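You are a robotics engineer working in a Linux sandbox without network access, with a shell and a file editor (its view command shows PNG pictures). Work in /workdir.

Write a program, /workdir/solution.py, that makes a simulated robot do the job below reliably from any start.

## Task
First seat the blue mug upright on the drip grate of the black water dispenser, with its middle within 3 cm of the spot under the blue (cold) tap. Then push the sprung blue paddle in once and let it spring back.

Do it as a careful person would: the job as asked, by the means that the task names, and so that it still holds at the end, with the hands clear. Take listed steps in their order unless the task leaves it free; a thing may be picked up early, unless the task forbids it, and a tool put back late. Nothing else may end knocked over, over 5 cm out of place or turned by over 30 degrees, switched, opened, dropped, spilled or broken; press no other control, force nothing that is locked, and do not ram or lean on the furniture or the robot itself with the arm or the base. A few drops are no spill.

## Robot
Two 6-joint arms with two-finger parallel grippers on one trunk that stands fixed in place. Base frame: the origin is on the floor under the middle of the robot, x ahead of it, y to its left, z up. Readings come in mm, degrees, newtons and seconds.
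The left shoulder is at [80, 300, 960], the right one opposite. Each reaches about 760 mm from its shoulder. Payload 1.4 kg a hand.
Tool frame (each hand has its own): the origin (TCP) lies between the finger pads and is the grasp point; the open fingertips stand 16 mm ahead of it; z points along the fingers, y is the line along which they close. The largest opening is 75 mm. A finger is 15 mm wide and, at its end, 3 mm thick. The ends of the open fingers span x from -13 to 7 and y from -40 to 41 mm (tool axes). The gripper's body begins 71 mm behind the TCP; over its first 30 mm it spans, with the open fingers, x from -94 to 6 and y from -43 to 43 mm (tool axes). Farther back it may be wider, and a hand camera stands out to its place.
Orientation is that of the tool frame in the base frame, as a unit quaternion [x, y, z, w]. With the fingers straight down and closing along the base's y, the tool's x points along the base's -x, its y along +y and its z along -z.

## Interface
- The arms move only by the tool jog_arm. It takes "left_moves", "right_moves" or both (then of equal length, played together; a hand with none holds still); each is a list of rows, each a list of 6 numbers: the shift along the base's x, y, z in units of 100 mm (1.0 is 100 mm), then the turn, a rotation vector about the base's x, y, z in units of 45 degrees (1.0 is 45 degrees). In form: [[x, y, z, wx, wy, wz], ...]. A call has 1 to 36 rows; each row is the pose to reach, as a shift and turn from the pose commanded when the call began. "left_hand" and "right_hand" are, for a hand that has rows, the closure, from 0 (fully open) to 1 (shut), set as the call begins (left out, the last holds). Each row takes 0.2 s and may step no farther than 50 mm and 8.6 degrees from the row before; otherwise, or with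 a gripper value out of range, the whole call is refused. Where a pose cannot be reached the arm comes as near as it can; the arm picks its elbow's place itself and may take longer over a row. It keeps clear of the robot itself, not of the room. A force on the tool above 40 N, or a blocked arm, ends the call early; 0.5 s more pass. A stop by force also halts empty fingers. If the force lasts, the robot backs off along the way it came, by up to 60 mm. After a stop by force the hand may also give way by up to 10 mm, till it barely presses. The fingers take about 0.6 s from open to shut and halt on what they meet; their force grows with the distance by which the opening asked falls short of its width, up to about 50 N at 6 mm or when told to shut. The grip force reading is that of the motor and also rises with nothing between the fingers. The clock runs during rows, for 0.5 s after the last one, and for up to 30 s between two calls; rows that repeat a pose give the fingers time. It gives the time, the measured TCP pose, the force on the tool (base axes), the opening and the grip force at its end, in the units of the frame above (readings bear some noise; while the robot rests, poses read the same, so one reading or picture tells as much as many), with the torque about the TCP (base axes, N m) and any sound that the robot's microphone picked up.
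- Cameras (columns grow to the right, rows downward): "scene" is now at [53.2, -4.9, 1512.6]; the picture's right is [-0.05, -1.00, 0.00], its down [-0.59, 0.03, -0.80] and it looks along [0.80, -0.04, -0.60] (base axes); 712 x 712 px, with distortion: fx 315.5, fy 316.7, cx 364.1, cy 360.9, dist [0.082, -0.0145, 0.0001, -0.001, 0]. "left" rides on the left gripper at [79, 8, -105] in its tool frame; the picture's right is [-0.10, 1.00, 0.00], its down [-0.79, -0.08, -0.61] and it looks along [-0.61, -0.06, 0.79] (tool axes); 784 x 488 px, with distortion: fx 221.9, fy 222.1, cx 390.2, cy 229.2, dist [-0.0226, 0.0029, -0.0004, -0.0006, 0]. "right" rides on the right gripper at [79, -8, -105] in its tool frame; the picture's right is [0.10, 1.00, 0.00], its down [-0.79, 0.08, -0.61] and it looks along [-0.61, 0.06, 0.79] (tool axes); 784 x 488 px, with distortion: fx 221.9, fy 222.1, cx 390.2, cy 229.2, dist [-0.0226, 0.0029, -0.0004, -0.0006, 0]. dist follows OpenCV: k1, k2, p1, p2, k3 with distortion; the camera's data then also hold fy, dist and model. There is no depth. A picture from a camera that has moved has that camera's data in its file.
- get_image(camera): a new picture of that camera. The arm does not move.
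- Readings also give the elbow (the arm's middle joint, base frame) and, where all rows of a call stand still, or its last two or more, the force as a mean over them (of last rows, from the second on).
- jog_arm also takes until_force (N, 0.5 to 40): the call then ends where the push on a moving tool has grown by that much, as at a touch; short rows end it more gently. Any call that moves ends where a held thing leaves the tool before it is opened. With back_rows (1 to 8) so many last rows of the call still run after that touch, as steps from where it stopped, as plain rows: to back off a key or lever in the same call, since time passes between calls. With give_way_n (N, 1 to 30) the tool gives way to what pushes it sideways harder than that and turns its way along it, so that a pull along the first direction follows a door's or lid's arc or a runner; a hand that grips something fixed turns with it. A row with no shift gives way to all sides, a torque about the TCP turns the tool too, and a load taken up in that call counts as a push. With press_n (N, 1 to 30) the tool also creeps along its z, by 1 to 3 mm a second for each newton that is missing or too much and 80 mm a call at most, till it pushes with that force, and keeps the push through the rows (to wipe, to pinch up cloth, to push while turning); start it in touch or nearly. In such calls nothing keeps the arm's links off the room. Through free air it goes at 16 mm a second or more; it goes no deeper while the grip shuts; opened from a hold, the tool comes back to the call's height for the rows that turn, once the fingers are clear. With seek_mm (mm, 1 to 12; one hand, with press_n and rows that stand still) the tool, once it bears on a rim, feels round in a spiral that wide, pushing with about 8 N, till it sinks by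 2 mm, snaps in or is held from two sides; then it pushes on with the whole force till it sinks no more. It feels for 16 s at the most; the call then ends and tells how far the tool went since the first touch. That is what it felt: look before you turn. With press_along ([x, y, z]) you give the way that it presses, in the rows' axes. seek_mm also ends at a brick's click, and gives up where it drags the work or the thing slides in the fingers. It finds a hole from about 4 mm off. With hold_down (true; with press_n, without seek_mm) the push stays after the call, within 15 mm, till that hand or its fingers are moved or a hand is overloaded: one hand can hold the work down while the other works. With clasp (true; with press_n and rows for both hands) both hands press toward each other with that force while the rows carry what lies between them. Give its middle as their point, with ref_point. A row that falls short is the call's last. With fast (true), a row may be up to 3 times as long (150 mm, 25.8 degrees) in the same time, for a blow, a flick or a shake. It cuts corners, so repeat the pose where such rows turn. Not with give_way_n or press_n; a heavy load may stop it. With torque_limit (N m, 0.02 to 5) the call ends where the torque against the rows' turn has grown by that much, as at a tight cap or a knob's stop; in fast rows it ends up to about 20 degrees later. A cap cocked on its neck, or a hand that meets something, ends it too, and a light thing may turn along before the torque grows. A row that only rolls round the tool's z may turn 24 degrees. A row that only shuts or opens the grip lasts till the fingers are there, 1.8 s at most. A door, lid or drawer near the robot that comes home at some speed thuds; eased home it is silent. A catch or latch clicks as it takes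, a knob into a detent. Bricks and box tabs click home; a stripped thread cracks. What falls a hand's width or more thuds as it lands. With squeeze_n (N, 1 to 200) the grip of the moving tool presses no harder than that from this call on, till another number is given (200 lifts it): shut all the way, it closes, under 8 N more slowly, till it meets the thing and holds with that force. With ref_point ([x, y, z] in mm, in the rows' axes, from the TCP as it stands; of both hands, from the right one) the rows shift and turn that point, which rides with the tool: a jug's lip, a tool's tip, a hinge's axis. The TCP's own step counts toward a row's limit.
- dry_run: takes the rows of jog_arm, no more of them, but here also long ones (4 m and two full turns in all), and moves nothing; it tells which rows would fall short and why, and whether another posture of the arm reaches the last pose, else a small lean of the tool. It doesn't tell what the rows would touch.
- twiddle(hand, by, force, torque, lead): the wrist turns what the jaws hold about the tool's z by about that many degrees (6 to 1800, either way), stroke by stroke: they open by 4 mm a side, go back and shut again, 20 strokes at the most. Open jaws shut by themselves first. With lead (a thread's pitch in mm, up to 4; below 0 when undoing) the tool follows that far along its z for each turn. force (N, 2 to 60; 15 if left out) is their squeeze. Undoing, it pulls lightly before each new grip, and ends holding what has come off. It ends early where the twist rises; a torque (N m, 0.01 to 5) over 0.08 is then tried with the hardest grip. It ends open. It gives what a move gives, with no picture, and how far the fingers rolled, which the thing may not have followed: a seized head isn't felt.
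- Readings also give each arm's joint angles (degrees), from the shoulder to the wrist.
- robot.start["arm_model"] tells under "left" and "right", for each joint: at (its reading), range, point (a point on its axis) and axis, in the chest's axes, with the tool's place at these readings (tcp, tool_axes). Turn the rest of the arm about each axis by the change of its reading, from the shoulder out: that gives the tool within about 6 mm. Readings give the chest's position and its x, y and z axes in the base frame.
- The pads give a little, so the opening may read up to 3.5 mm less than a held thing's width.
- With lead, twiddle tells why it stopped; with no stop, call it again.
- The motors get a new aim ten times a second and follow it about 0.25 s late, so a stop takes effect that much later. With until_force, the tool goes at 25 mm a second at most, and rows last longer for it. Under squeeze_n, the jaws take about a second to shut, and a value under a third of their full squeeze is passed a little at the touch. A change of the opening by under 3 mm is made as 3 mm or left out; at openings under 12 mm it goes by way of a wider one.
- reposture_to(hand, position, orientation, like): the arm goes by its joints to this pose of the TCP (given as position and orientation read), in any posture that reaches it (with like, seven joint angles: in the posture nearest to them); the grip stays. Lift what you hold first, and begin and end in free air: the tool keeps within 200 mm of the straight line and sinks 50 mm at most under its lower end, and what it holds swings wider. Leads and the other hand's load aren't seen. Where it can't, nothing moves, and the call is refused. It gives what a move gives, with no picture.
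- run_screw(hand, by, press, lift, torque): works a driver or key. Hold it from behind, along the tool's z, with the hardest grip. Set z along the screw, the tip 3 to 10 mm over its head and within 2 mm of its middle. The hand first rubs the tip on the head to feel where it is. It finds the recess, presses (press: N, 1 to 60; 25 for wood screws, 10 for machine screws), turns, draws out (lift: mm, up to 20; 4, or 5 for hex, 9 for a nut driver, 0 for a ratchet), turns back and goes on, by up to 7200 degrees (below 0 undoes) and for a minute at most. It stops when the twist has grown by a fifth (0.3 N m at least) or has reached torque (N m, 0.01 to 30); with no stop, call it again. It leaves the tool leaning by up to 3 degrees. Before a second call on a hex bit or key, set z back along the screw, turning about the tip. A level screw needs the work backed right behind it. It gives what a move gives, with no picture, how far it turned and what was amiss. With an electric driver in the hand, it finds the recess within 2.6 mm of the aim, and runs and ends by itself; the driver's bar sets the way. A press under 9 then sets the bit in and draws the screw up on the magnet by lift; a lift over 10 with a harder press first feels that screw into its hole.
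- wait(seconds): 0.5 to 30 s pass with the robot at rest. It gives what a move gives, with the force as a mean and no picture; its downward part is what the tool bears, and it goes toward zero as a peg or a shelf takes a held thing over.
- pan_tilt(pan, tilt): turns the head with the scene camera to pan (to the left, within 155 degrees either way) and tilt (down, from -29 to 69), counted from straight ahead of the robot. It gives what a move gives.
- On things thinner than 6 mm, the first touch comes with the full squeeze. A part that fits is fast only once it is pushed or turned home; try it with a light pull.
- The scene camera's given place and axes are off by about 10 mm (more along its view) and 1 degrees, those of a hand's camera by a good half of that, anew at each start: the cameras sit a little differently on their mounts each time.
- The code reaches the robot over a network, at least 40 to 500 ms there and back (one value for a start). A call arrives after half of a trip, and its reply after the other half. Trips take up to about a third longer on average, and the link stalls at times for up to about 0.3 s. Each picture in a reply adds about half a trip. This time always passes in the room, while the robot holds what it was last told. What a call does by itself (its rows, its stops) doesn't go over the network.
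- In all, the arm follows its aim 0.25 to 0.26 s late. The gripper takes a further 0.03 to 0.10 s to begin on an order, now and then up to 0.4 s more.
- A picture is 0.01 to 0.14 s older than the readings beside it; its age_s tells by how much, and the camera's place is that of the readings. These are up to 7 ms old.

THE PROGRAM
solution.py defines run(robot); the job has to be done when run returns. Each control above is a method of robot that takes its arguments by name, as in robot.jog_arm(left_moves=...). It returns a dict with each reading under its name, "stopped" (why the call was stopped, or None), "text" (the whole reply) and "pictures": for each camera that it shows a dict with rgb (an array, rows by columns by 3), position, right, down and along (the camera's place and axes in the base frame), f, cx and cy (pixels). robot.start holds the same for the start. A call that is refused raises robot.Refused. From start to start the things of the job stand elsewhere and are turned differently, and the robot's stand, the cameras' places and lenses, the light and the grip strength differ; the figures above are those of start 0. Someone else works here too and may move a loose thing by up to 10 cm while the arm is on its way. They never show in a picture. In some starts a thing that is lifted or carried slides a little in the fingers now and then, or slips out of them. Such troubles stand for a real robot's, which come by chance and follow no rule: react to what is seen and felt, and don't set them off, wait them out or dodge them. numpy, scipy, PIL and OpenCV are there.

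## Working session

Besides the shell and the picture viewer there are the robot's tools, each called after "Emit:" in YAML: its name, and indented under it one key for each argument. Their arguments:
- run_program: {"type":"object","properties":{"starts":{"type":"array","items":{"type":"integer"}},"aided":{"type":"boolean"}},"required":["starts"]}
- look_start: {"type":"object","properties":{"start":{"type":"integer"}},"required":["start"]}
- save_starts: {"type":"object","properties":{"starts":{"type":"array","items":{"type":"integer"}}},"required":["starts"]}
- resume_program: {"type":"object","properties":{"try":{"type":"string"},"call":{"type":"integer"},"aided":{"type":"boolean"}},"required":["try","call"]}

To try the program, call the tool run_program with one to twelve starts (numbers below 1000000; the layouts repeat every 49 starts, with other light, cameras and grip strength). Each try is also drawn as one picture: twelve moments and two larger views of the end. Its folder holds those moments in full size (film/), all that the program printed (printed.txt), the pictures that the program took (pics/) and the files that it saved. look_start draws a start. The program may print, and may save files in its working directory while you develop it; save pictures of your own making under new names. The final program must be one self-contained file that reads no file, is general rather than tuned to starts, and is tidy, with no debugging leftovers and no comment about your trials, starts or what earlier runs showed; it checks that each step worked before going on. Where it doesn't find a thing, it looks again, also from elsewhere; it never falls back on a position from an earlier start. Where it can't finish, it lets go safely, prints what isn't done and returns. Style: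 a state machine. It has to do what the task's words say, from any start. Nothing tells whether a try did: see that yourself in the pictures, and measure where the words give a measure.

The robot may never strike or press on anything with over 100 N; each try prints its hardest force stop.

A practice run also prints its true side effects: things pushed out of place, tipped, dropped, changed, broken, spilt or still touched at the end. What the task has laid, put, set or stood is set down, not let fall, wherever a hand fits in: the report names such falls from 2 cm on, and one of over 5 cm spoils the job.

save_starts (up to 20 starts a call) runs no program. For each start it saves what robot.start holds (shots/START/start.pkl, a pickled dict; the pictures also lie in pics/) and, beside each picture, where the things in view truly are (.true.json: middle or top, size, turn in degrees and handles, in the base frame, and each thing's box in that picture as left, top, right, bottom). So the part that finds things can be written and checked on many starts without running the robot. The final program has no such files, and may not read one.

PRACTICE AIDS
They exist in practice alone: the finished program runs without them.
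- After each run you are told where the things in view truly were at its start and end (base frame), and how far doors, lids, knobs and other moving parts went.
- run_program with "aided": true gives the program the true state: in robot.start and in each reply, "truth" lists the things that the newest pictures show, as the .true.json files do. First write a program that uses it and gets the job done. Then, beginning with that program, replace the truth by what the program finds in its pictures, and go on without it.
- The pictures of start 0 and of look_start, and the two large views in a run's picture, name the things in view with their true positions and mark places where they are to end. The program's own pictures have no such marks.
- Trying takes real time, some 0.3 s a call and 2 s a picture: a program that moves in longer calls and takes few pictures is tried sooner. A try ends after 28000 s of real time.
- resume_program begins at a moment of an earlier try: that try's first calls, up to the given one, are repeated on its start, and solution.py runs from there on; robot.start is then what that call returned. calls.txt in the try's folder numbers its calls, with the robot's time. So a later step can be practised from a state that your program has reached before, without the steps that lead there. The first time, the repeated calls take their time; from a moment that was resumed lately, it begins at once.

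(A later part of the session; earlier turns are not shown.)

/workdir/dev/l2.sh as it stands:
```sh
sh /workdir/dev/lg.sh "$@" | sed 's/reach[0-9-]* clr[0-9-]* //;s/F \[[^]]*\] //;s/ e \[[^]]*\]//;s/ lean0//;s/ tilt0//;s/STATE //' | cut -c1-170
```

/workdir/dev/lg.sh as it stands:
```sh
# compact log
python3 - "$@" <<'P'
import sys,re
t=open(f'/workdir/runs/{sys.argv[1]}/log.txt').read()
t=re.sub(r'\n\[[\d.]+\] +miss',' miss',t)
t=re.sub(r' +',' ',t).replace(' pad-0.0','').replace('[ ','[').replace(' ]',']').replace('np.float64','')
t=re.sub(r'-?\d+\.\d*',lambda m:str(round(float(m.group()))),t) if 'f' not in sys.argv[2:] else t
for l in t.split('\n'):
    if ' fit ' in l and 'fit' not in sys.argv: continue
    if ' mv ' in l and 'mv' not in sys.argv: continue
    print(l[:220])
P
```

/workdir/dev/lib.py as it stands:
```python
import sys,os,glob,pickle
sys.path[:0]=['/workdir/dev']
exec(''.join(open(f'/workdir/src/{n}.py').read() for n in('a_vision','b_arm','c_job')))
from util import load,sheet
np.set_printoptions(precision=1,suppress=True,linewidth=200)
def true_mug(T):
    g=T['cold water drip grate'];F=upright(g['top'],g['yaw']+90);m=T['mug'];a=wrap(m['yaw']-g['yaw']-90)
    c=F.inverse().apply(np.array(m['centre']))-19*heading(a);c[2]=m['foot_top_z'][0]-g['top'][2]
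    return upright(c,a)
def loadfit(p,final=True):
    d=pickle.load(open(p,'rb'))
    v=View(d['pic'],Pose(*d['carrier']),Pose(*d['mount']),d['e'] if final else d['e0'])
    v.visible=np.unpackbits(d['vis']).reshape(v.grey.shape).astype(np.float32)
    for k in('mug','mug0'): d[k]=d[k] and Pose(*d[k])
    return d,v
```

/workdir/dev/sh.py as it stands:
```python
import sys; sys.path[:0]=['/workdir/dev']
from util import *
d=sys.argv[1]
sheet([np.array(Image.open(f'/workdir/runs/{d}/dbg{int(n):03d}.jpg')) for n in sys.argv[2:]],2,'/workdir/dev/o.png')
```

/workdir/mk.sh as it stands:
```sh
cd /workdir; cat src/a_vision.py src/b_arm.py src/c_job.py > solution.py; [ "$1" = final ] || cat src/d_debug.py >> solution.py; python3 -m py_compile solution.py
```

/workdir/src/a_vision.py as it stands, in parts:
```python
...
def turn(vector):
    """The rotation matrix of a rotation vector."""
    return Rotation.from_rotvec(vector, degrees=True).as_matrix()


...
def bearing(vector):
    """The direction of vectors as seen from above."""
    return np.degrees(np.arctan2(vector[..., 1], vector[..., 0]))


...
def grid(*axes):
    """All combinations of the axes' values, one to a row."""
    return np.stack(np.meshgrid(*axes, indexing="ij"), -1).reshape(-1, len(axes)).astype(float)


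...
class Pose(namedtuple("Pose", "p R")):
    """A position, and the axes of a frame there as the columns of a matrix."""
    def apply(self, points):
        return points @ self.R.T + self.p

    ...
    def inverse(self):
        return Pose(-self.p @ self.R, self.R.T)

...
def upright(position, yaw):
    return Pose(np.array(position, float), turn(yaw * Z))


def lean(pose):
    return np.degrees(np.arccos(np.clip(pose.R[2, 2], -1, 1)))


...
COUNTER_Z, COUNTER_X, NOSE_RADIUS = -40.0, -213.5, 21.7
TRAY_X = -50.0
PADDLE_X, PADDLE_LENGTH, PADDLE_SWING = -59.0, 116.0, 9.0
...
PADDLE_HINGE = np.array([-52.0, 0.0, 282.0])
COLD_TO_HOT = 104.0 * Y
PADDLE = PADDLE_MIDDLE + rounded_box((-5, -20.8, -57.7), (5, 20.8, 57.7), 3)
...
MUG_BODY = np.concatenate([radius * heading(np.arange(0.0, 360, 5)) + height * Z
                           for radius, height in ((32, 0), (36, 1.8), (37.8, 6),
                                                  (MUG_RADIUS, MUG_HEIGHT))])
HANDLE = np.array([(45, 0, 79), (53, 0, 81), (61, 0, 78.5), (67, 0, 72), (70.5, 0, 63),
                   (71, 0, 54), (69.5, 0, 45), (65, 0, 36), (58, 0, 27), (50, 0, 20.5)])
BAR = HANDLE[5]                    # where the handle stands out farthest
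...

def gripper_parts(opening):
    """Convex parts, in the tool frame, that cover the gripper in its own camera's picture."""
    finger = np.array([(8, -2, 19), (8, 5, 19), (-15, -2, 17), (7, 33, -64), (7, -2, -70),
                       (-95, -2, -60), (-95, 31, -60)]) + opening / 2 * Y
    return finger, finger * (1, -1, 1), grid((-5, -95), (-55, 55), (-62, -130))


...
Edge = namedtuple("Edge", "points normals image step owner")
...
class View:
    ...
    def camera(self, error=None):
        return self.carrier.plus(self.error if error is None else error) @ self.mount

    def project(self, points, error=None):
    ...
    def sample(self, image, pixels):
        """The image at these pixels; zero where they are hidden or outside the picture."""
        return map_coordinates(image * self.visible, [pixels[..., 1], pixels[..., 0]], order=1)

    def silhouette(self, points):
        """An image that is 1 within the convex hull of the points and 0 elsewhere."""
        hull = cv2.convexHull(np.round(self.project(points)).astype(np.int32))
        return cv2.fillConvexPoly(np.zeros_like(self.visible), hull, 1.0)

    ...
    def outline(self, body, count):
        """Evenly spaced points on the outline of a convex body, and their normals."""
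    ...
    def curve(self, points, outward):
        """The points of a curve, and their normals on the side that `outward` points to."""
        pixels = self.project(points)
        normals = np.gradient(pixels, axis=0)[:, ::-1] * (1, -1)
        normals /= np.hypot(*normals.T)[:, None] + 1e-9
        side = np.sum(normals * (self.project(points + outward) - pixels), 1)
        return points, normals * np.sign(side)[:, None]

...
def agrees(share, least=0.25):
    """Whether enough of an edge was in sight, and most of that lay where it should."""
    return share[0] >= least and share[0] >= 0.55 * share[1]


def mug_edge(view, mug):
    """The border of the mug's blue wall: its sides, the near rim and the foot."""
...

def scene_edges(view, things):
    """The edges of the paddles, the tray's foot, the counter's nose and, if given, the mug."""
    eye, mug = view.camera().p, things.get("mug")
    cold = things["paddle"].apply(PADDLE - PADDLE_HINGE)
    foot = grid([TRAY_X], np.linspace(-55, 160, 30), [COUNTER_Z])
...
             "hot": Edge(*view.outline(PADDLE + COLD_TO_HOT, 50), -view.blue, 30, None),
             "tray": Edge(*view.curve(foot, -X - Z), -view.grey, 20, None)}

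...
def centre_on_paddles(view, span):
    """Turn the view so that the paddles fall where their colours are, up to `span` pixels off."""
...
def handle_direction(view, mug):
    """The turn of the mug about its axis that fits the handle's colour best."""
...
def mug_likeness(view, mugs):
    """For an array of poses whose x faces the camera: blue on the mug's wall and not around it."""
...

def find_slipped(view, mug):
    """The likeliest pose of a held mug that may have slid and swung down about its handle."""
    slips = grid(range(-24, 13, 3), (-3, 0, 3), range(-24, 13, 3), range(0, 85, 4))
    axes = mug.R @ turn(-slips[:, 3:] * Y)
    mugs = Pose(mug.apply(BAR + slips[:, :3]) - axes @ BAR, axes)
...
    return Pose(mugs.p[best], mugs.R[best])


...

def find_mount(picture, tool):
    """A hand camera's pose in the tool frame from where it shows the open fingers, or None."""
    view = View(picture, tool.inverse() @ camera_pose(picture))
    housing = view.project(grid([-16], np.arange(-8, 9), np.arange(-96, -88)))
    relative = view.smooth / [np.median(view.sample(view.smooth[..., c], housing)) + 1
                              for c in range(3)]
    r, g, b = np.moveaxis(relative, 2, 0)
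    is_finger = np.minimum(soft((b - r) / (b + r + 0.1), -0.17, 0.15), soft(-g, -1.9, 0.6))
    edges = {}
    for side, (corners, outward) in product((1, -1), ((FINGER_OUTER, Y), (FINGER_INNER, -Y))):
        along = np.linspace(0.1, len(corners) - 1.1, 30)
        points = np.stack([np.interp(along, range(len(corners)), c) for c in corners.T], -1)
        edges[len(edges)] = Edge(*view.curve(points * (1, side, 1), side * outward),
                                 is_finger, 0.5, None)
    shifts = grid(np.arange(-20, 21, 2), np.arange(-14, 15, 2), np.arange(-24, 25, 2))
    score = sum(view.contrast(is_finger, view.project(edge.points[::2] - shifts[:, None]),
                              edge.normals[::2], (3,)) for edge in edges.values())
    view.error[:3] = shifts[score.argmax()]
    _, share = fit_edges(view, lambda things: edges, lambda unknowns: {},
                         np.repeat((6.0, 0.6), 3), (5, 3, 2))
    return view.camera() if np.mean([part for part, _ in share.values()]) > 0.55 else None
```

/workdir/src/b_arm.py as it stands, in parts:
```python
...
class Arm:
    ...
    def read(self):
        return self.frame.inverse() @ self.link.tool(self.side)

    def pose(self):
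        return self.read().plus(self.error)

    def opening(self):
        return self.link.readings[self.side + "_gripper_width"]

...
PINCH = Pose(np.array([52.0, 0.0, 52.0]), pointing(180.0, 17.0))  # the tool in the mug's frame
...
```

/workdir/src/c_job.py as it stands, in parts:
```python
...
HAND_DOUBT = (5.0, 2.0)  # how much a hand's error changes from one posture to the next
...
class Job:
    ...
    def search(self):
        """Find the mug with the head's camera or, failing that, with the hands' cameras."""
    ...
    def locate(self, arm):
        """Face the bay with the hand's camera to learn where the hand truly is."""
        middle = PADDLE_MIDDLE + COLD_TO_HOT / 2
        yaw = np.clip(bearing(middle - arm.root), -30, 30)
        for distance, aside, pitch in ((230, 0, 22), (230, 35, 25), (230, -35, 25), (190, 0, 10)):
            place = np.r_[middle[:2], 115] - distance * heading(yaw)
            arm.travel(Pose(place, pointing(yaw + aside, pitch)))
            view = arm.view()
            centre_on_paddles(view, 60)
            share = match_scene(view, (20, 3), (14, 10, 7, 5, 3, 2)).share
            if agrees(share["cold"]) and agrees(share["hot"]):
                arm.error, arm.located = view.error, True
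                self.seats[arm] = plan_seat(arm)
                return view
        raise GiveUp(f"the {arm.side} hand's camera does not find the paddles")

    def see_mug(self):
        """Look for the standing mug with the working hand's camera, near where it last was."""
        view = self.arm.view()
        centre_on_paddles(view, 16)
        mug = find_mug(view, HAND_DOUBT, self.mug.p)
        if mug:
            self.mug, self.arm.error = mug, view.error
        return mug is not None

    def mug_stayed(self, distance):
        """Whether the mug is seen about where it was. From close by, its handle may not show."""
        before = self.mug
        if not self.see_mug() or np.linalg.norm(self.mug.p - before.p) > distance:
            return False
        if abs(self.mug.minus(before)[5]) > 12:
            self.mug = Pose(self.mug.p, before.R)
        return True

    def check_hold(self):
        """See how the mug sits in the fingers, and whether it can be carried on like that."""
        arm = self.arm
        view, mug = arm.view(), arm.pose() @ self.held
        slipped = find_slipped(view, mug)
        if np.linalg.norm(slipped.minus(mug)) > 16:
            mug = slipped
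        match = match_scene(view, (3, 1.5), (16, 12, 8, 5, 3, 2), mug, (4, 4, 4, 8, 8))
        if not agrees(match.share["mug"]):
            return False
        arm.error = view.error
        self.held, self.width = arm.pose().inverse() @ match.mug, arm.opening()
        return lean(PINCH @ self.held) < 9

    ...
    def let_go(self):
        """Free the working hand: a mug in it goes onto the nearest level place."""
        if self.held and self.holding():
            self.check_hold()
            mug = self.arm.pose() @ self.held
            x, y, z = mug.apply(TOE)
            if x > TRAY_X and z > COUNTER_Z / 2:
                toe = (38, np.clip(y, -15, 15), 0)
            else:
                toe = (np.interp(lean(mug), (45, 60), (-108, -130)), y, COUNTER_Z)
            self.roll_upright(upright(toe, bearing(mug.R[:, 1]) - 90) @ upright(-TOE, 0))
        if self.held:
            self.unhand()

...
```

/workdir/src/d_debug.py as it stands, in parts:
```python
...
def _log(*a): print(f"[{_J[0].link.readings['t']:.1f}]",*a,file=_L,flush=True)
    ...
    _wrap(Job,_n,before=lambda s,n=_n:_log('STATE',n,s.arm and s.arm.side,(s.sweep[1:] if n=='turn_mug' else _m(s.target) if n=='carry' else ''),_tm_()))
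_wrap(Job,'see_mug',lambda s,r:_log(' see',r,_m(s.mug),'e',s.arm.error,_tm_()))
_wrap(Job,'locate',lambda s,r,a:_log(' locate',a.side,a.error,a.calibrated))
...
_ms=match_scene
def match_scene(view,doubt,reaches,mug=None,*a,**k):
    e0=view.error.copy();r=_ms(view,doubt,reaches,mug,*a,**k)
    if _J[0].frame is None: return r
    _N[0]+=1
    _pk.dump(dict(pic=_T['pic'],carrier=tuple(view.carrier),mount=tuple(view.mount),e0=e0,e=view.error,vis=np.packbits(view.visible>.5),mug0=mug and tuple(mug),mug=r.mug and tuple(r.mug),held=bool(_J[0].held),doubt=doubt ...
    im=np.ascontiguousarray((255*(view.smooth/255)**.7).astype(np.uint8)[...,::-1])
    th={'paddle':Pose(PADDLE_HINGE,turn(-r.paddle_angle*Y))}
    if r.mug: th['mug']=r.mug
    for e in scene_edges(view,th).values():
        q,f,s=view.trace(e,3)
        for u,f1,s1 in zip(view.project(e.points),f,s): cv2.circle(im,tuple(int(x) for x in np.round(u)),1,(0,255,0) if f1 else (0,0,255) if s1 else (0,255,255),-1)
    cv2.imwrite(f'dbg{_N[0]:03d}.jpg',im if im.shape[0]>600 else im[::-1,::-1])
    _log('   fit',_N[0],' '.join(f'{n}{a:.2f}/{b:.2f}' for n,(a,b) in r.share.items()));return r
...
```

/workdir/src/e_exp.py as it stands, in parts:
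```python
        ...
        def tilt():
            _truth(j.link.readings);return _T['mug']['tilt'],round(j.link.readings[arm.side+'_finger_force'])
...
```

```bash
cd /workdir && sh dev/l2.sh 020_start24 mv
```

```text
[50] recover right | true [-98 -65] z-40 a-90
[50] hold False [-158 7 -22] a-169 lean37 inhand [48 -1 -37 -1 -39 2] | true [-123 12] z-45 a-173 tilt37
[52] mv r 1 [-147 4 66] y8 p14 cmd [9 0 27] w 14 | true [-104 12] z-45 a-172 tilt37
[53] mv r 2 [-145 5 64] y8 p11 cmd [4 -1 3] w 14 | true [-100 14] z-45 a-172 tilt34 miss [2 -1 6 -1 3 0]
[54] mv r 3 [-145 5 64] y8 p11 cmd [4 -1 3] w 14 | true [-100 14] z-45 a-172 tilt34
[58] mv r 14 [-208 -2 24] y8 p12 cmd [-1 0 2] w 14 | true [-138 7] z-41 a-172 tilt1 miss [1 0 -1 -2 5 0]
[59] mv r 1 [-210 -4 23] y8 p8 cmd [2 2 1] w 14 | true [-139 7] z-43 a-172 tilt3
[60] mv r 3 [-210 -3 25] y8 p7 cmd [2 1 -1] w 36 
[60] look_again right | true [-138 8] z-40 a-173
[62] mv r 5 [-272 -13 24] y8 p2 cmd [-1 0 -2] w 36 miss [2 1 0 -2 4 0]
[64] mv r 4 [-306 -19 47] y8 p23 cmd [2 0 7] w 75 miss [4 1 13 0 2 0]
[64] see True [-138 8 -40] a-173 | true [-138 8] z-40 a-173
[64] decide right | true [-138 8] z-40 a-173
[64] grasp right | true [-138 8] z-40 a-173
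[65] mv r 3 [-248 -5 44] y7 p18 cmd [6 0 3] w 75 miss [-1 0 -2 -1 5 1]
[65] see True [-138 9 -40] a-173 | true [-138 8] z-40 a-173
[68] mv r 7 [-194 3 11] y7 p13 cmd [4 -2 0] w 75 miss [-4 -2 1 -1 4 0]
[68] see True [-137 10 -40] a-172 | true [-138 8] z-40 a-173
[69] mv r 1 [-185 5 21] y8 p12 cmd [2 -3 3] w 75 miss [-3 -2 -9 -2 5 0]
[70] mv r 2 [-187 4 16] y8 p13 cmd [2 -2 -1] w 75 miss [-2 -1 -4 -2 4 0]
[71] mv r 1 [-187 3 16] y8 p13 cmd [1 -2 -3] w 75 miss [-1 0 -4 -2 4 0]
[71] see True [-143 9 -40] a-173 | true [-138 8] z-40 a-173
[72] mv r 1 [-193 1 16] y7 p13 cmd [1 -1 -6] w 75 miss [-2 1 -4 -1 3 0]
[73] mv r 1 [-192 2 13] y7 p14 cmd [0 -2 -4] w 75 miss [-2 0 -1 -1 3 0]
[74] mv r 1 [-193 3 12] y7 p14 cmd [0 -2 -3] w 75 miss [-2 -1 0 -1 3 0]
[76] mv r 3 [-193 2 12] y7 p14 cmd [0 -1 -4] w 12 
[76] lift right | true [-134 8] z-40 a-173 tilt1
[78] mv r 6 [-193 0 16] y7 p12 cmd [9 3 40] w 12 | true [-135 8] z-41 a-172 tilt2 miss [0 2 11 0 2 0]
[79] mv r 1 [-194 2 23] y7 p11 cmd [8 4 40] w 12 | true [-135 8] z-33 a-172 tilt2 miss [2 0 3 0 2 0]
[79] hold True [-141 10 -27] a-173 lean3 inhand [1 -1 0 0 -2 0] | true [-135 8] z-33 a-172 tilt2
[79] carry right [8 6 0] a-170 | true [-135 8] z-33 a-172 tilt2
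[80] mv r 1 [-189 2 29] y8 p12 cmd [11 1 30] w 12 | true [-130 11] z-24 a-172 tilt2 miss [2 0 -3 -1 3 0]
[81] mv r 1 [-177 -5 26] y10 p13 cmd [11 2 31] w 12 | true [-118 6] z-28 a-170 tilt2 miss [0 2 1 -1 2 0]
[81] hold True [-122 5 -22] a-170 lean3 inhand [1 -1 -1 0 -2 0] | true [-118 6] z-28 a-170 tilt2
[83] mv r 3 [-158 -4 76] y10 p12 cmd [7 0 44] w 12 | true [-99 8] z20 a-170 tilt2 miss [1 0 -7 -1 3 0]
[83] hold True [-102 12 25] a-170 lean3 inhand [2 -1 -2 0 -3 0] | true [-99 8] z20 a-170 tilt2
[84] mv r 1 [-155 -4 72] y10 p12 cmd [5 0 44] w 12 | true [-99 2] z19 a-170 tilt2 miss [-2 1 -4 -1 3 0]
[85] mv r 1 [-156 -2 72] y10 p12 cmd [6 2 44] w 12 | true [-100 3] z19 a-170 tilt1 miss [0 -2 -4 -1 3 0]
[86] mv r 3 [-100 -4 79] y10 p10 cmd [9 1 37] w 12 | true [-43 4] z24 a-169 tilt4 miss [0 1 -8 -1 3 0]
[86] hold True [-44 5 34] a-170 lean5 inhand [1 -1 -1 -1 -2 0] | true [-43 4] z24 a-169 tilt4
[88] mv r 1 [-99 -3 75] y10 p10 cmd [8 3 35] w 12 | true [-42 2] z20 a-170 tilt3 miss [-1 1 -4 -1 3 0]
[89] mv r 1 [-100 -1 76] y10 p10 cmd [5 2 46] w 12 | true [-43 4] z20 a-170 tilt3 miss [-1 -1 -5 -1 3 0]
[90] mv r 3 [-44 -4 74] y9 p11 cmd [8 0 38] w 12 | true [12 3] z18 a-170 tilt3 miss [0 1 -5 -1 3 0]
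[91] mv r 1 [-44 -4 71] y9 p11 cmd [8 0 39] w 12 | true [12 3] z15 a-170 tilt2 miss [0 0 -2 -1 2 0]
[91] hold True [9 5 24] a-170 lean2 inhand [3 -1 0 -1 -4 1] | true [12 3] z15 a-170 tilt2
[91] set_down right | true [12 3] z15 a-170 tilt2
[94] mv r 9 [-45 -3 47] y9 p8 cmd [0 -1 -22] w 12 | true [12 4] z-5 a-170 tilt6 miss [0 0 0 -2 5 0]
[94] hold True [13 8 10] a-170 lean7 inhand [2 -1 4 -1 -3 0] | true [12 4] z-5 a-170 tilt6
[96] mv r 1 [-48 -5 54] y10 p5 cmd [4 1 -6] w 12 | true [9 4] z-1 a-170 tilt9
[97] mv r 3 [-45 -3 61] y10 p2 cmd [2 0 -13] w 36 
[97] look_again right | true [24 8] z0 a-167
[99] mv r 5 [-107 -15 76] y9 p-6 cmd [-1 0 -23] w 36 miss [2 2 -15 -2 8 0]
[101] mv r 5 [-133 -18 111] y10 p21 cmd [2 0 1] w 75 miss [-4 -2 0 -1 4 0]
[101] see True [22 8 0] a-167 | true [24 8] z0 a-167
[101] decide right | true [24 8] z0 a-167
[101] grasp right | true [24 8] z0 a-167
[102] mv r 3 [-88 -19 83] y13 p19 cmd [5 -1 -2] w 36 miss [0 1 -1 -1 4 1]
[102] see True [22 7 0] a-168 | true [24 8] z0 a-167
[105] mv r 7 [-37 -5 49] y12 p13 cmd [4 -1 -3] w 36 miss [0 0 3 -1 4 0]
[105] see False [22 7 0] a-168 | true [24 8] z0 a-167
[105] look_again right | true [24 8] z0 a-167
[107] mv r 4 [-100 -18 32] y11 p11 cmd [2 -1 5] w 36 miss [4 1 16 -1 2 0]
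[108] mv r 3 [-132 -24 68] y11 p21 cmd [2 1 8] w 75 miss [2 1 -1 -1 4 0]
[108] see True [30 9 0] a-168 | true [24 8] z0 a-167
[108] decide right | true [24 8] z0 a-167
[108] grasp right | true [24 8] z0 a-167
[110] mv r 3 [-82 -16 77] y12 p20 cmd [4 0 -2] w 36 miss [2 1 5 -1 3 0]
[110] see True [23 3 0] a-171 | true [24 8] z0 a-167
[112] mv r 7 [-38 -7 48] y9 p14 cmd [5 0 -4] w 36 miss [2 1 4 -1 3 0]
[112] see False [23 3 0] a-171 | true [24 8] z0 a-167
[112] look_again right | true [24 8] z0 a-167
[115] mv r 5 [-99 -18 33] y9 p11 cmd [-1 1 6] w 36 miss [2 2 15 -1 3 0]
[116] mv r 3 [-131 -23 71] y9 p21 cmd [1 2 7] w 75 miss [2 0 -3 -1 4 0]
[116] see True [29 8 0] a-168 | true [24 8] z0 a-167
[116] decide right | true [24 8] z0 a-167
[116] grasp right | true [24 8] z0 a-167
[118] mv r 3 [-84 -16 78] y12 p20 cmd [5 0 -3] w 36 miss [4 0 4 -1 3 0]
[118] see True [23 5 0] a-170 | true [24 8] z0 a-167
[121] mv r 7 [-37 -6 48] y10 p14 cmd [4 0 -4] w 36 miss [1 0 4 -1 3 0]
[121] see False [23 5 0] a-170 | true [24 8] z0 a-167
[121] look_again right | true [24 8] z0 a-167
[123] mv r 4 [-98 -15 36] y10 p11 cmd [0 -1 4] w 36 miss [2 -1 12 -1 3 0]
[124] mv r 3 [-129 -19 73] y10 p21 cmd [0 0 8] w 75 miss [1 -1 -2 -1 4 0]
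[124] see True [29 7 0] a-168 | true [24 8] z0 a-167
[124] decide right | true [24 8] z0 a-167
[124] grasp right | true [24 8] z0 a-167
[126] mv r 3 [-84 -17 78] y11 p20 cmd [5 0 -3] w 36 miss [4 2 4 -1 3 1]
[126] see True [22 6 0] a-169 | true [24 8] z0 a-167
[128] mv r 7 [-39 -6 48] y11 p14 cmd [5 -1 -5] w 36 miss [2 0 4 -1 3 0]
[128] see False [22 6 0] a-169 | true [24 8] z0 a-167
[128] look_again right | true [24 8] z0 a-167
[130] mv r 5 [-101 -19 34] y11 p11 cmd [0 0 6] w 36 miss [3 2 14 -1 3 0]
[132] mv r 3 [-132 -25 70] y11 p21 cmd [1 2 8] w 75 miss [2 1 -1 -2 4 0]
[132] see True [29 10 0] a-167 | true [24 8] z0 a-167
[132] decide right | true [24 8] z0 a-167
[132] grasp right | true [24 8] z0 a-167
[134] mv r 3 [-81 -18 77] y13 p20 cmd [3 1 -3] w 36 miss [1 2 5 -1 3 1]
[134] see True [23 6 0] a-169 | true [24 8] z0 a-167
[136] mv r 7 [-38 -5 48] y11 p14 cmd [4 0 -4] w 36 miss [1 -1 4 -1 3 0]
[136] see False [23 6 0] a-169 | true [24 8] z0 a-167
[136] look_again right | true [24 8] z0 a-167
[138] mv r 4 [-99 -17 35] y11 p11 cmd [0 0 6] w 36 miss [3 0 13 -1 3 0]
[140] mv r 3 [-131 -22 71] y11 p21 cmd [1 0 9] w 75 miss [3 -1 -1 -1 4 0]
[140] see True [29 8 0] a-168 | true [24 8] z0 a-167
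[140] decide right | true [24 8] z0 a-167
[140] grasp right | true [24 8] z0 a-167
[141] mv r 3 [-84 -14 79] y12 p20 cmd [6 -3 -4] w 36 miss [4 -2 3 -1 3 0]
[141] see True [23 8 0] a-167 | true [24 8] z0 a-167
[144] mv r 7 [-37 -7 47] y13 p14 cmd [5 -1 -4] w 36 miss [2 1 5 -1 3 0]
[144] see False [23 8 0] a-167 | true [24 8] z0 a-167
[144] look_again right | true [24 8] z0 a-167
[146] mv r 4 [-98 -22 37] y13 p10 cmd [0 -2 2] w 36 miss [2 1 10 -1 3 1]
[147] mv r 3 [-127 -29 74] y12 p21 cmd [0 0 8] w 75 miss [1 0 -2 -1 4 0]
[147] see True [29 10 0] a-167 | true [24 8] z0 a-167
[147] decide right | true [24 8] z0 a-167
[147] grasp right | true [24 8] z0 a-167
[149] mv r 3 [-81 -18 77] y12 p20 cmd [3 1 -2] w 36 miss [1 2 5 -1 3 1]
[149] see True [24 8 0] a-167 | true [24 8] z0 a-167
[152] mv r 7 [-36 -7 49] y13 p14 cmd [4 2 -4] w 36 miss [1 1 3 -1 3 0]
[152] see True [27 6 0] a-168 | true [24 8] z0 a-167
[153] mv r 1 [-23 -6 56] y12 p13 cmd [3 3 -9] w 36 miss [0 1 -4 -1 4 0]
[154] mv r 1 [-23 -4 54] y12 p13 cmd [3 2 -9] w 36 miss [0 -1 -2 -1 4 0]
[155] mv r 1 [-23 -4 53] y12 p13 cmd [3 1 -8] w 36 miss [-1 0 -1 -1 3 0]
[155] see True [26 6 0] a-168 | true [24 8] z0 a-167
[156] mv r 1 [-24 -4 56] y12 p13 cmd [2 0 -11] w 36 miss [-2 0 -4 -1 4 0]
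[157] mv r 1 [-23 -4 53] y12 p13 cmd [1 0 -10] w 36 miss [-2 0 -1 -1 4 0]
[158] mv r 1 [-24 -4 54] y12 p13 cmd [0 0 2] w 36 miss [-2 0 -2 -1 4 0]
[159] mv r 3 [-24 -4 54] y12 p13 cmd [0 0 2] w 12 
[159] lift right | true [27 9] z0 a-168
[161] mv r 6 [-18 -3 76] y12 p8 cmd [3 1 55] w 12 | true [34 11] z16 a-167 tilt5 miss [-6 -1 -7 -1 5 0]
[162] mv r 1 [-19 -3 75] y11 p9 cmd [1 1 48] w 12 | true [33 11] z16 a-168 tilt4 miss [-5 -1 -7 -1 4 0]
[162] hold True [36 10 34] a-168 lean7 inhand [1 0 5 0 -2 0] | true [33 11] z16 a-168 tilt4
[163] mv r 1 [-26 -2 62] y12 p12 cmd [5 0 56] w 12 | true [26 10] z7 a-168 tilt2 miss [2 -1 6 -1 1 0]
[164] mv r 1 [-25 -4 65] y12 p11 cmd [5 0 54] w 12 | true [28 10] z10 a-168 tilt2 miss [1 0 4 -1 2 0]
[164] hold False [29 8 23] a-168 lean4 inhand [1 0 5 0 -2 0] | true [28 10] z10 a-168 tilt2
[164] recover right | true [28 10] z10 a-168 tilt2
[164] hold False [29 8 23] a-168 lean4 inhand [1 0 5 0 -2 0] | true [28 10] z10 a-168 tilt2
[167] mv r 1 [-49 -4 69] y12 p12 cmd [4 1 50] w 12 | true [3 7] z15 a-168 tilt2
[169] mv r 8 [-52 -5 47] y11 p7 cmd [0 0 -26] w 12 | true [1 7] z-5 a-168 tilt6 miss [2 1 -7 -1 5 0]
[170] mv r 1 [-56 -6 54] y11 p4 cmd [4 1 -7] w 12 | true [-2 6] z0 a-168 tilt9
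[172] mv r 3 [-53 -5 60] y11 p1 cmd [1 0 -14] w 36 
[172] look_again right | true [7 13] z0 a-169
[174] mv r 5 [-123 -18 53] y11 p-3 cmd [-2 -2 1] w 36 miss [1 0 7 -1 4 0]
[175] mv r 4 [-154 -25 95] y10 p20 cmd [1 2 8] w 75 miss [2 1 -7 -2 5 0]
[175] see True [12 13 0] a-169 | true [7 13] z0 a-169
[175] decide right | true [7 13] z0 a-169
[175] aim right | true [7 13] z0 a-169
[178] mv r 9 [-150 3 192] y-0 p-13 cmd [5 0 0] w 75 miss [0 -3 -7 -1 5 0]
[178] paddle 0 tip [-71 8 15]
[181] mv r 6 [-85 1 183] y-1 p-12 cmd [5 -1 -2] w 0 miss [0 -1 2 0 4 0]
[181] paddle 0 tip [-9 1 0]
[182] mv r 1 [-85 0 187] y-0 p-12 cmd [0 -2 6] w 0 miss [0 0 -2 0 4 0]
[183] mv r 1 [-85 0 186] y-0 p-12 cmd [0 -2 5] w 0 miss [0 0 -1 0 4 0]
[184] mv r 1 [-85 0 187] y-0 p-12 cmd [0 -2 4] w 0 miss [0 0 -2 0 4 0]
[184] push right | true [7 13] z0 a-169
[184] paddle 0 tip [-9 -1 2]
[186] mv r 1 [-72 -3 192] y-1 p-12 cmd [9 0 -2] w 0 
[186] paddle 2 tip [3 -3 9] 0 pad2
[188] mv r 1 [-61 -3 192] y-1 p-12 cmd [12 1 -2] w 0 
[188] paddle 8 tip [13 -3 9] 0 pad8
[190] !! None ['heard: thud']
[190] mv r 1 [-60 -3 193] y-2 p-11 cmd [15 0 -1] w 0 
[190] paddle 9 tip [15 -3 9] 0 pad9
[190] release right | true [7 13] z0 a-169 pad9
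[191] mv r 1 [-68 -3 192] y-3 p-15 cmd [8 0 1] w 0 
[192] mv r 3 [-89 -1 177] y-1 p-10 cmd [1 1 1] w 0 miss [4 1 8 0 2 1]
[194] mv r 5 [-154 -1 184] y-0 p-11 cmd [2 0 -3] w 75 miss [4 1 1 0 3 0]
[194] paddle 0 tip [-78 -2 -1]
[194] search right | true [7 13] z0 a-169
[198] mv r 13 [-372 -292 115] y-31 p37 cmd [3 -2 -2] w 75 miss [9 -4 0 2 3 1]
[198] decide right | true [7 13] z0 a-169
[198] finish right | true [7 13] z0 a-169
```

```bash
cd /workdir && sh dev/lg.sh 020_start24 fit f | grep -E "^\[(10[0-9]|11[0-2]|16[2-4]|9[14])\." | grep -E "fit|see|hold" | cut -c1-150
```

```text
[100.6] fit 12 cold0.84/0.94 hot0.00/0.00 tray0.87/0.87 mug1.00/1.00 nose0.00/0.00
[100.6] see True [21.7 7.8 0.] a-167 lean0.0 e [1.9 5.9 -18.8 2.6 4. -0.5] | true [23.6 8.2] z0 a-167 tilt0
[102.3] fit 13 cold0.28/0.30 hot0.08/0.08 tray0.37/0.87 mug0.90/0.90 nose0.00/0.00
[102.3] see True [22. 6.9 0.] a-168 lean0.0 e [-1. 8.8 -20.9 3.7 3.1 -1.8] | true [23.6 8.2] z0 a-167 tilt0
[104.8] fit 14 cold0.00/0.00 hot0.00/0.00 tray0.03/0.73 mug0.38/0.71 nose0.00/0.00
[104.8] fit 15 cold0.00/0.00 hot0.00/0.00 tray0.33/0.83 mug0.14/0.62 nose0.00/0.00
[104.8] fit 16 cold0.00/0.00 hot0.00/0.00 tray0.03/0.70 mug0.07/0.58 nose0.00/0.00
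[104.8] see False [22. 6.9 0.] a-168 lean0.0 e [-1. 8.8 -20.9 3.7 3.1 -1.8] | true [23.6 8.2] z0 a-167 tilt0
[108.1] fit 17 cold0.52/0.58 hot0.00/0.00 tray0.67/1.00 mug1.00/1.00 nose0.00/0.00
[108.1] see True [29.6 8.8 0.] a-168 lean0.0 e [5.7 7.9 -24.4 3.6 2.4 -1.7] | true [23.6 8.2] z0 a-167 tilt0
[109.9] fit 18 cold0.22/0.26 hot0.00/0.02 tray0.23/0.97 mug0.90/0.90 nose0.00/0.00
[109.9] see True [23. 2.8 0.] a-171 lean0.0 e [-1.3 9.7 -20.9 3.5 2.7 -4.6] | true [23.6 8.2] z0 a-167 tilt0
[112.4] fit 19 cold0.00/0.00 hot0.00/0.00 tray0.37/0.90 mug0.36/0.67 nose0.00/0.00
[112.4] fit 20 cold0.00/0.00 hot0.00/0.00 tray0.03/0.77 mug0.11/0.65 nose0.00/0.00
[112.4] fit 21 cold0.00/0.00 hot0.00/0.00 tray0.03/0.83 mug0.08/0.56 nose0.00/0.00
[112.4] see False [23. 2.8 0.] a-171 lean0.0 e [-1.3 9.7 -20.9 3.5 2.7 -4.6] | true [23.6 8.2] z0 a-167 tilt0
[162.0] fit 45 cold0.00/0.00 hot0.16/0.16 tray0.00/0.00 mug0.61/0.67 nose0.00/0.00
[162.0] hold True [36.1 9.7 33.5] a-168 lean7.0 inhand [1. -0.4 5.1 -0.4 -1.9 0.] e [5.2 4.6 -17.1 1.8 3.9 -0.7] | true [32.7 10.7] z16 a-168 tilt4
[164.3] fit 46 cold0.00/0.00 hot0.12/0.12 tray0.07/0.43 mug0.42/0.78 nose0.00/0.00
[164.3] hold False [29.4 7.8 22.8] a-168 lean3.7 inhand [1. -0.4 5.1 -0.4 -1.9 0.] e [5.2 4.6 -17.1 1.8 3.9 -0.7] | true [27.7 9.8] z10 a-168 tilt2
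[164.3] fit 47 cold0.00/0.00 hot0.12/0.12 tray0.07/0.43 mug0.42/0.78 nose0.00/0.00
[164.3] hold False [29.4 7.8 22.8] a-168 lean3.7 inhand [1. -0.4 5.1 -0.4 -1.9 0.] e [5.2 4.6 -17.1 1.8 3.9 -0.7] | true [27.7 9.8] z10 a-168 tilt2
```

```bash
cd /workdir && python3 dev/sh.py 020_start24 14 17 46 8
```

```text
(no output)
```

View /workdir/dev/o.png

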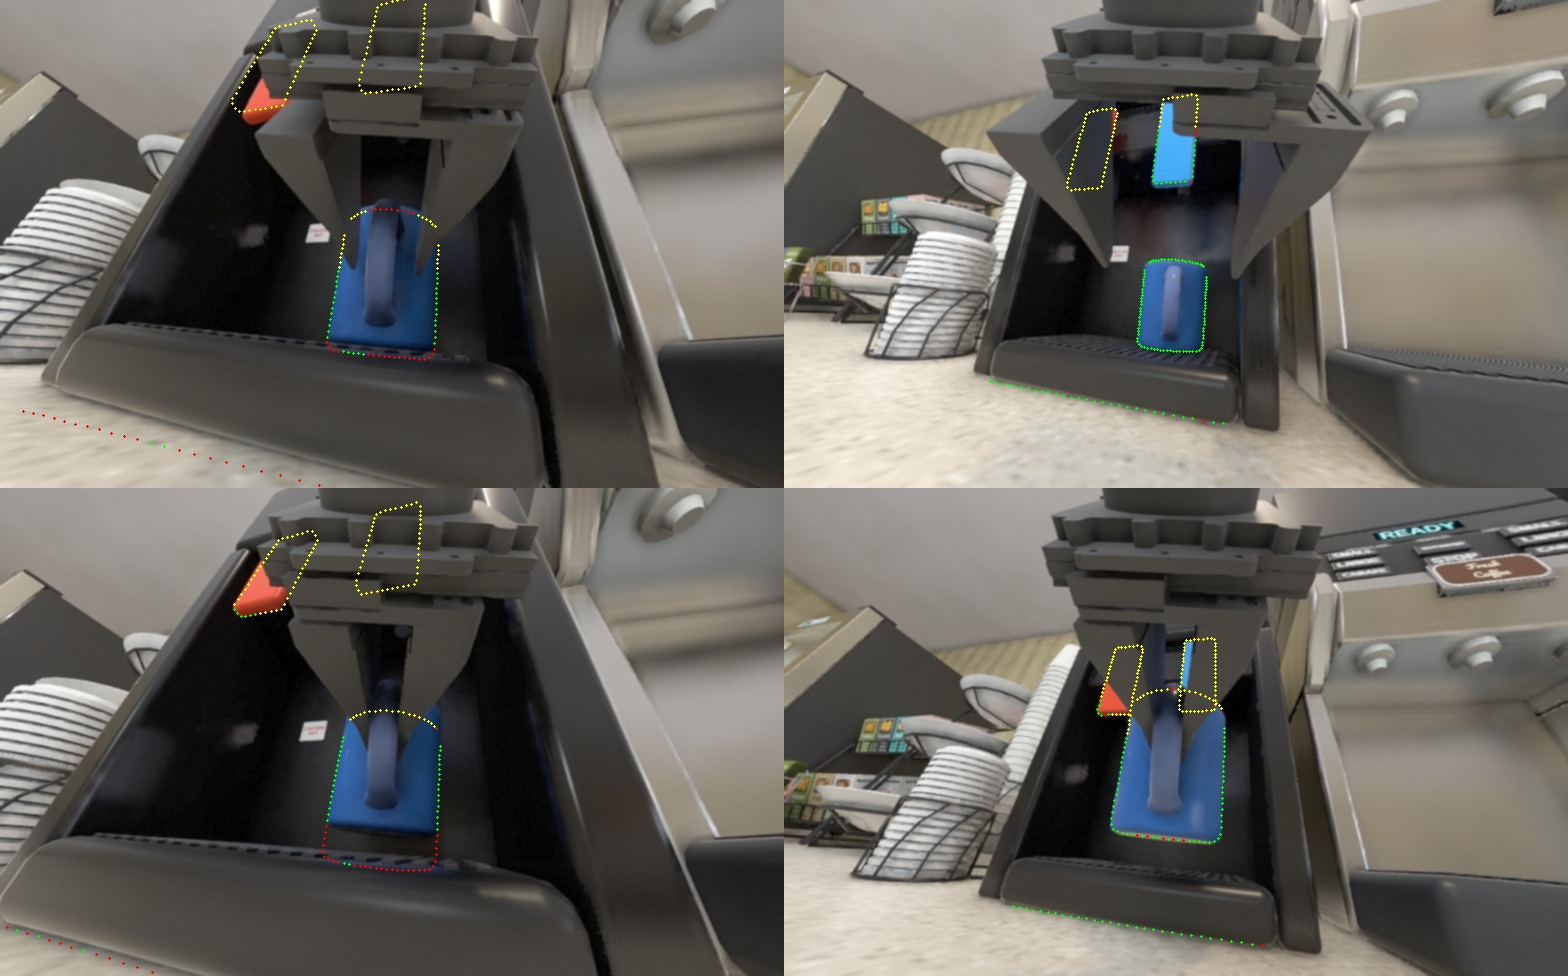

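```bash
cd /workdir && cat > dev/ed.py <<'E'
class F:
    def __init__(s,n): s.p=f'/workdir/src/{n}.py'
    def __enter__(s): s.s=open(s.p).read(); return s
    def __exit__(s,t,*a):
        if t is None: open(s.p,'w').write(s.s)
    def rep(s,a,b):
        assert s.s.count(a)==1,(s.s.count(a),a)
        s.s=s.s.replace(a,b)
    def between(s,a,b,new):
        assert s.s.count(a)==1,(s.s.count(a),a)
        i=s.s.index(a); j=s.s.index(b,i); s.s=s.s[:i]+new+s.s[j:]
E
cd dev; python3 - <<'E'
from ed import F
with F('a_vision') as f:
    f.between("def find_slipped(view, mug):","def find_mount",'''def best_mug(view, doubt, reaches, guesses):
    """Match from each guess and keep the best, with its view's error; None if no mug shows.

    A guess is the view's error, the mug's pose and the doubt in that. Earlier ones are preferred.
    """
    best_score, best, best_error = 0, None, view.error
    for view.error, mug, mug_doubt in guesses:
        match = match_scene(view, doubt, reaches, mug, mug_doubt)
        score = 4 * match.share["mug"][0] + sum(part for part, _ in match.share.values())
        if agrees(match.share["mug"], 0.3) and score > best_score + 0.25:
            best_score, best, best_error = score, match.mug, view.error
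    view.error = best_error
    return best


def find_mug(view, doubt, near=None, near_doubt=10):
    """The mug where it stands on the counter or the grate, or None. Refines the view's error."""
    heights = (-10, -5, 0, 5, 10) if near else (0,)
    feet = np.r_[grid(range(-212, -84, 4), range(-700, 500, 4), np.add(heights, COUNTER_Z)),
                 grid(range(-56, 48, 4), range(-32, 140, 4), heights)]
    guesses = []
    if near:
        distances = np.linalg.norm(feet - near.p, axis=1)
        feet = feet[distances < distances.min() + 140]
        guesses.append((view.error, standing(near.p), (near_doubt, near_doubt, 0, 0, 0)))
    score = mug_likeness(view, Pose(feet, turn(bearing(view.camera().p - feet)[:, None] * Z)))
    while len(guesses) < 3 and score.max() > 0.5:
        foot = feet[score.argmax()]
        score[np.linalg.norm(feet - foot, axis=1) < 40] = -1
        error = view.error + np.r_[standing(foot).p - foot, 0, 0, 0]
        guesses.append((error, standing(foot), (10, 10, 0, 0, 0)))
    mug = best_mug(view, doubt, (12, 8, 5, 3, 2) if near else (4, 3, 2), guesses)
    return mug and upright(mug.p, handle_direction(view, mug))


def find_held_mug(view, mug):
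    """The mug in the fingers, where it may have slid and swung down about its handle, or None."""
    slips = grid(range(-24, 13, 3), (-3, 0, 3), range(-24, 13, 3), range(8, 85, 4))
    axes = mug.R @ turn(-slips[:, 3:] * Y)
    mugs = Pose(mug.apply(BAR + slips[:, :3]) - axes @ BAR, axes)
    best = np.argmax(mug_likeness(view, mugs) - 0.002 * np.linalg.norm(slips, axis=1))
    return best_mug(view, (3, 1.5), (16, 12, 8, 5, 3, 2),
                    [(view.error, guess, (4, 4, 4, 8, 8))
                     for guess in (mug, Pose(mugs.p[best], mugs.R[best]))])


''')
    f.rep('''def gripper_parts(opening):''','''def standing(foot):
    """A mug's pose on the counter or the grate, whichever lies under this point."""
    return upright((*foot[:2], COUNTER_Z if foot[0] < TRAY_X - 15 else 0), 0)


def gripper_parts(opening):''')
    f.between("def scene_edges(view, things):","def match_scene",'''def grazing(eye, axis, radius):
    """The normals at which lines of sight graze a round edge along y, above and below."""
    dx, _, dz = eye - axis
    spread = np.arccos(min(1, radius / np.hypot(dx, dz)))
    return [np.cos(angle) * X + np.sin(angle) * Z
            for angle in np.arctan2(dz, dx) + np.array([-spread, spread])]


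def scene_edges(view, things):
    """The edges of the paddles, the tray's foot, the counter's nose and, if given, the mug."""
    eye, mug = view.camera().p, things.get("mug")
    cold = things["paddle"].apply(PADDLE - PADDLE_HINGE)
    axis = grid([TRAY_X + TRAY_RADIUS], np.linspace(-55, 160, 30), [COUNTER_Z + TRAY_RADIUS])
    below = grazing(eye, axis[0], TRAY_RADIUS)[1]
    edges = {"cold": Edge(*view.outline(cold, 50), view.blue, 18, "paddle"),
             "hot": Edge(*view.outline(PADDLE + COLD_TO_HOT, 50), -view.blue, 30, None),
             "tray": Edge(*view.curve(axis + TRAY_RADIUS * below, below), -view.grey, 20, None)}

    def keep(is_clear):
        for name, edge in edges.items():
            edges[name] = edge._replace(normals=edge.normals * is_clear(edge.points)[:, None])

    if mug:
        shadow = cv2.dilate(view.silhouette(mug.apply(np.r_[MUG_BODY, HANDLE])), np.ones((5, 5)))
        keep(lambda points: view.sample(shadow, view.project(points)) == 0)
        edges["mug"] = mug_edge(view, mug)
    axis = grid([COUNTER_X + NOSE_RADIUS], eye[1] + np.linspace(-400, 400, 60),
                [COUNTER_Z - NOSE_RADIUS])
    above, below = grazing(eye, axis[0], NOSE_RADIUS)
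    if eye[2] < COUNTER_Z:
        keep(lambda points: (points - axis[0]) @ above > NOSE_RADIUS + 3)
    edges["nose"] = Edge(*view.curve(axis + NOSE_RADIUS * below, below), view.grey, 20, None)
    return edges


''')
    f.rep("TRAY_X = -50.0","TRAY_X, TRAY_RADIUS = -56.4, 10.0")
with F('c_job') as f:
    f.between("    def see_mug(self):","        if mug:\n",'''    def see_mug(self, doubt=10):
        """Look for the standing mug with the working hand's camera, near where it last was."""
        view = self.arm.view()
        centre_on_paddles(view, 16)
        mug = find_mug(view, HAND_DOUBT, self.mug, doubt)
''')
    f.rep("if not self.see_mug() or np","if not self.see_mug(distance / 6) or np")
    f.between("        view, mug = arm.view(), arm.pose() @ self.held","        return lean(PINCH",'''        view = arm.view()
        mug = find_held_mug(view, arm.pose() @ self.held)
        if not mug:
            return False
        arm.error = view.error
        self.held, self.width = arm.pose().inverse() @ mug, arm.opening()
''')
    f.rep("if x > TRAY_X and z","if x > TRAY_X + 5 and z")
with F('d_debug') as f:
    f.rep("lambda s,r:_log(' see'","lambda s,r,*a:_log(' see'")
E
cat > t12.py <<'E'
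# replay all hand pictures of standing mugs, with different tray models
import lib; from lib import *
from multiprocessing import Pool
def one(a):
    p,(tx,tr)=a; lib.TRAY_X,lib.TRAY_RADIUS=tx,tr
    d,v=loadfit(p)
    if d['mug'] is None or d['held'] or not d['T']['mug'] or not d['T']['cold water drip grate'] or d['T']['mug']['tilt']>1: return
    t=true_mug(d['T'])
    if np.linalg.norm(t.p-d['mug'].p)>15: return
    M=match_scene(v,(15,3),(5,3,2),upright(t.p,0),(10,10,0,0,0))
    if M.share['tray'][0]<.3: return
    return np.r_[M.mug.p[:2]-t.p[:2],np.linalg.norm(v.camera().p-t.p),t.p[2]]
fs=sorted(glob.glob('/workdir/runs/01[57]*/fit*.pkl')+glob.glob('/workdir/runs/016*/fit*.pkl'))
for m in ((-50,.01),(-56.4,10),(-62.8,20),(-54,10)):
    with Pool() as P: r=np.array([x for x in P.map(one,[(p,m) for p in fs]) if x is not None])
    print(m,*[f"| {k.sum()} {np.median(r[k,:2],0)} {r[k,:2].std(0)}" for k in ((r[:,2]<200)&(r[:,3]<-20),(r[:,2]>200)&(r[:,2]<500)&(r[:,3]<-20),(r[:,2]<500)&(r[:,3]>-20),r[:,2]>500)])
E
python3 t12.py
```

```text
(-50, 0.01) | 16 [ 1.3 -0.7] [5.1 0.9] | 19 [ 1.1 -0.4] [1.2 1.5] | 6 [-1.8 -0.4] [1.7 2.2] | 8 [ 1.7 -0.9] [1.4 1.5]
(-56.4, 10) | 16 [ 1.2 -0.7] [5.2 0.8] | 17 [ 1.2 -0.1] [1.1 1.4] | 7 [-0.3  0.1] [2.3 1.4] | 8 [ 1.6 -0.8] [1.4 1.6]
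(-62.8, 20) | 16 [ 1.2 -0.8] [5.1 0.8] | 17 [ 1.4 -0. ] [1.1 1.3] | 6 [1.1 1. ] [0.9 1.8] | 8 [ 1.6 -0.8] [1.5 1.6]
(-54, 10) | 16 [ 1.2 -0.8] [5.1 0.8] | 18 [ 1.4 -0.1] [1.  1.4] | 7 [2.4 1. ] [2.2 2. ] | 8 [ 2.5 -1.1] [0.9 1.6]
```

```bash
cd /workdir && sed -i 's/TRAY_X, TRAY_RADIUS = -56.4, 10.0/TRAY_X, TRAY_RADIUS = -57.0, 12.0/' src/a_vision.py && sed -i 's/if x > TRAY_X + 5 and z/if x > TRAY_X + TRAY_RADIUS and z/' src/c_job.py && sh mk.sh && cat > dev/sum.py <<'E'
# one-line-per-state summary of runs with the given prefix
import re,glob,sys,numpy as np
f=lambda s:np.array(s.split(),float)
for r in sorted(glob.glob(f'/workdir/runs/{sys.argv[1]}*/log.txt')):
    o=[]
    for l in open(r):
        if m:=re.search(r'STATE (\w+) (\w)',l):
            if m[1] not in('decide','survey'): o.append(m[1][:5]+('.'+m[2] if m[1] in('turn_mug','grasp','aim') else ''))
        elif m:=re.search(r'(see|hold) (True|False) \[(.*?)\] a(\S+) lean(\S+)',l):
            t=re.search(r'true \[(.*?)\] z(\S+) a(\S+) tilt(\d+)',l)
            s='' if m[2]=='True' else 'NO'
            if t:
                e=f(m[3])-np.r_[f(t[1]),float(t[2])]
                if abs(e).max()>6: s+='e'+','.join(str(int(x)) for x in e)
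                if int(t[4])>3: s+=f't{t[4]}'
            else: s+=','.join(str(int(x)) for x in f(m[3]))+(f' l{m[5]}' if float(m[5])>3 else '')
            o.append(f'({s})' if s else '.')
        elif m:=re.search(r' paddle (\S+)',l): o.append('p'+m[1])
        elif '!!' in l: o.append('!!'+l.split('!!')[1].replace('None','').strip()[:45])
        elif 'END' in l: o.append(re.sub(' +',' ',l.strip()))
    print(r.split('/')[3],*o,'\n')
E
```

```text
(no output)
```

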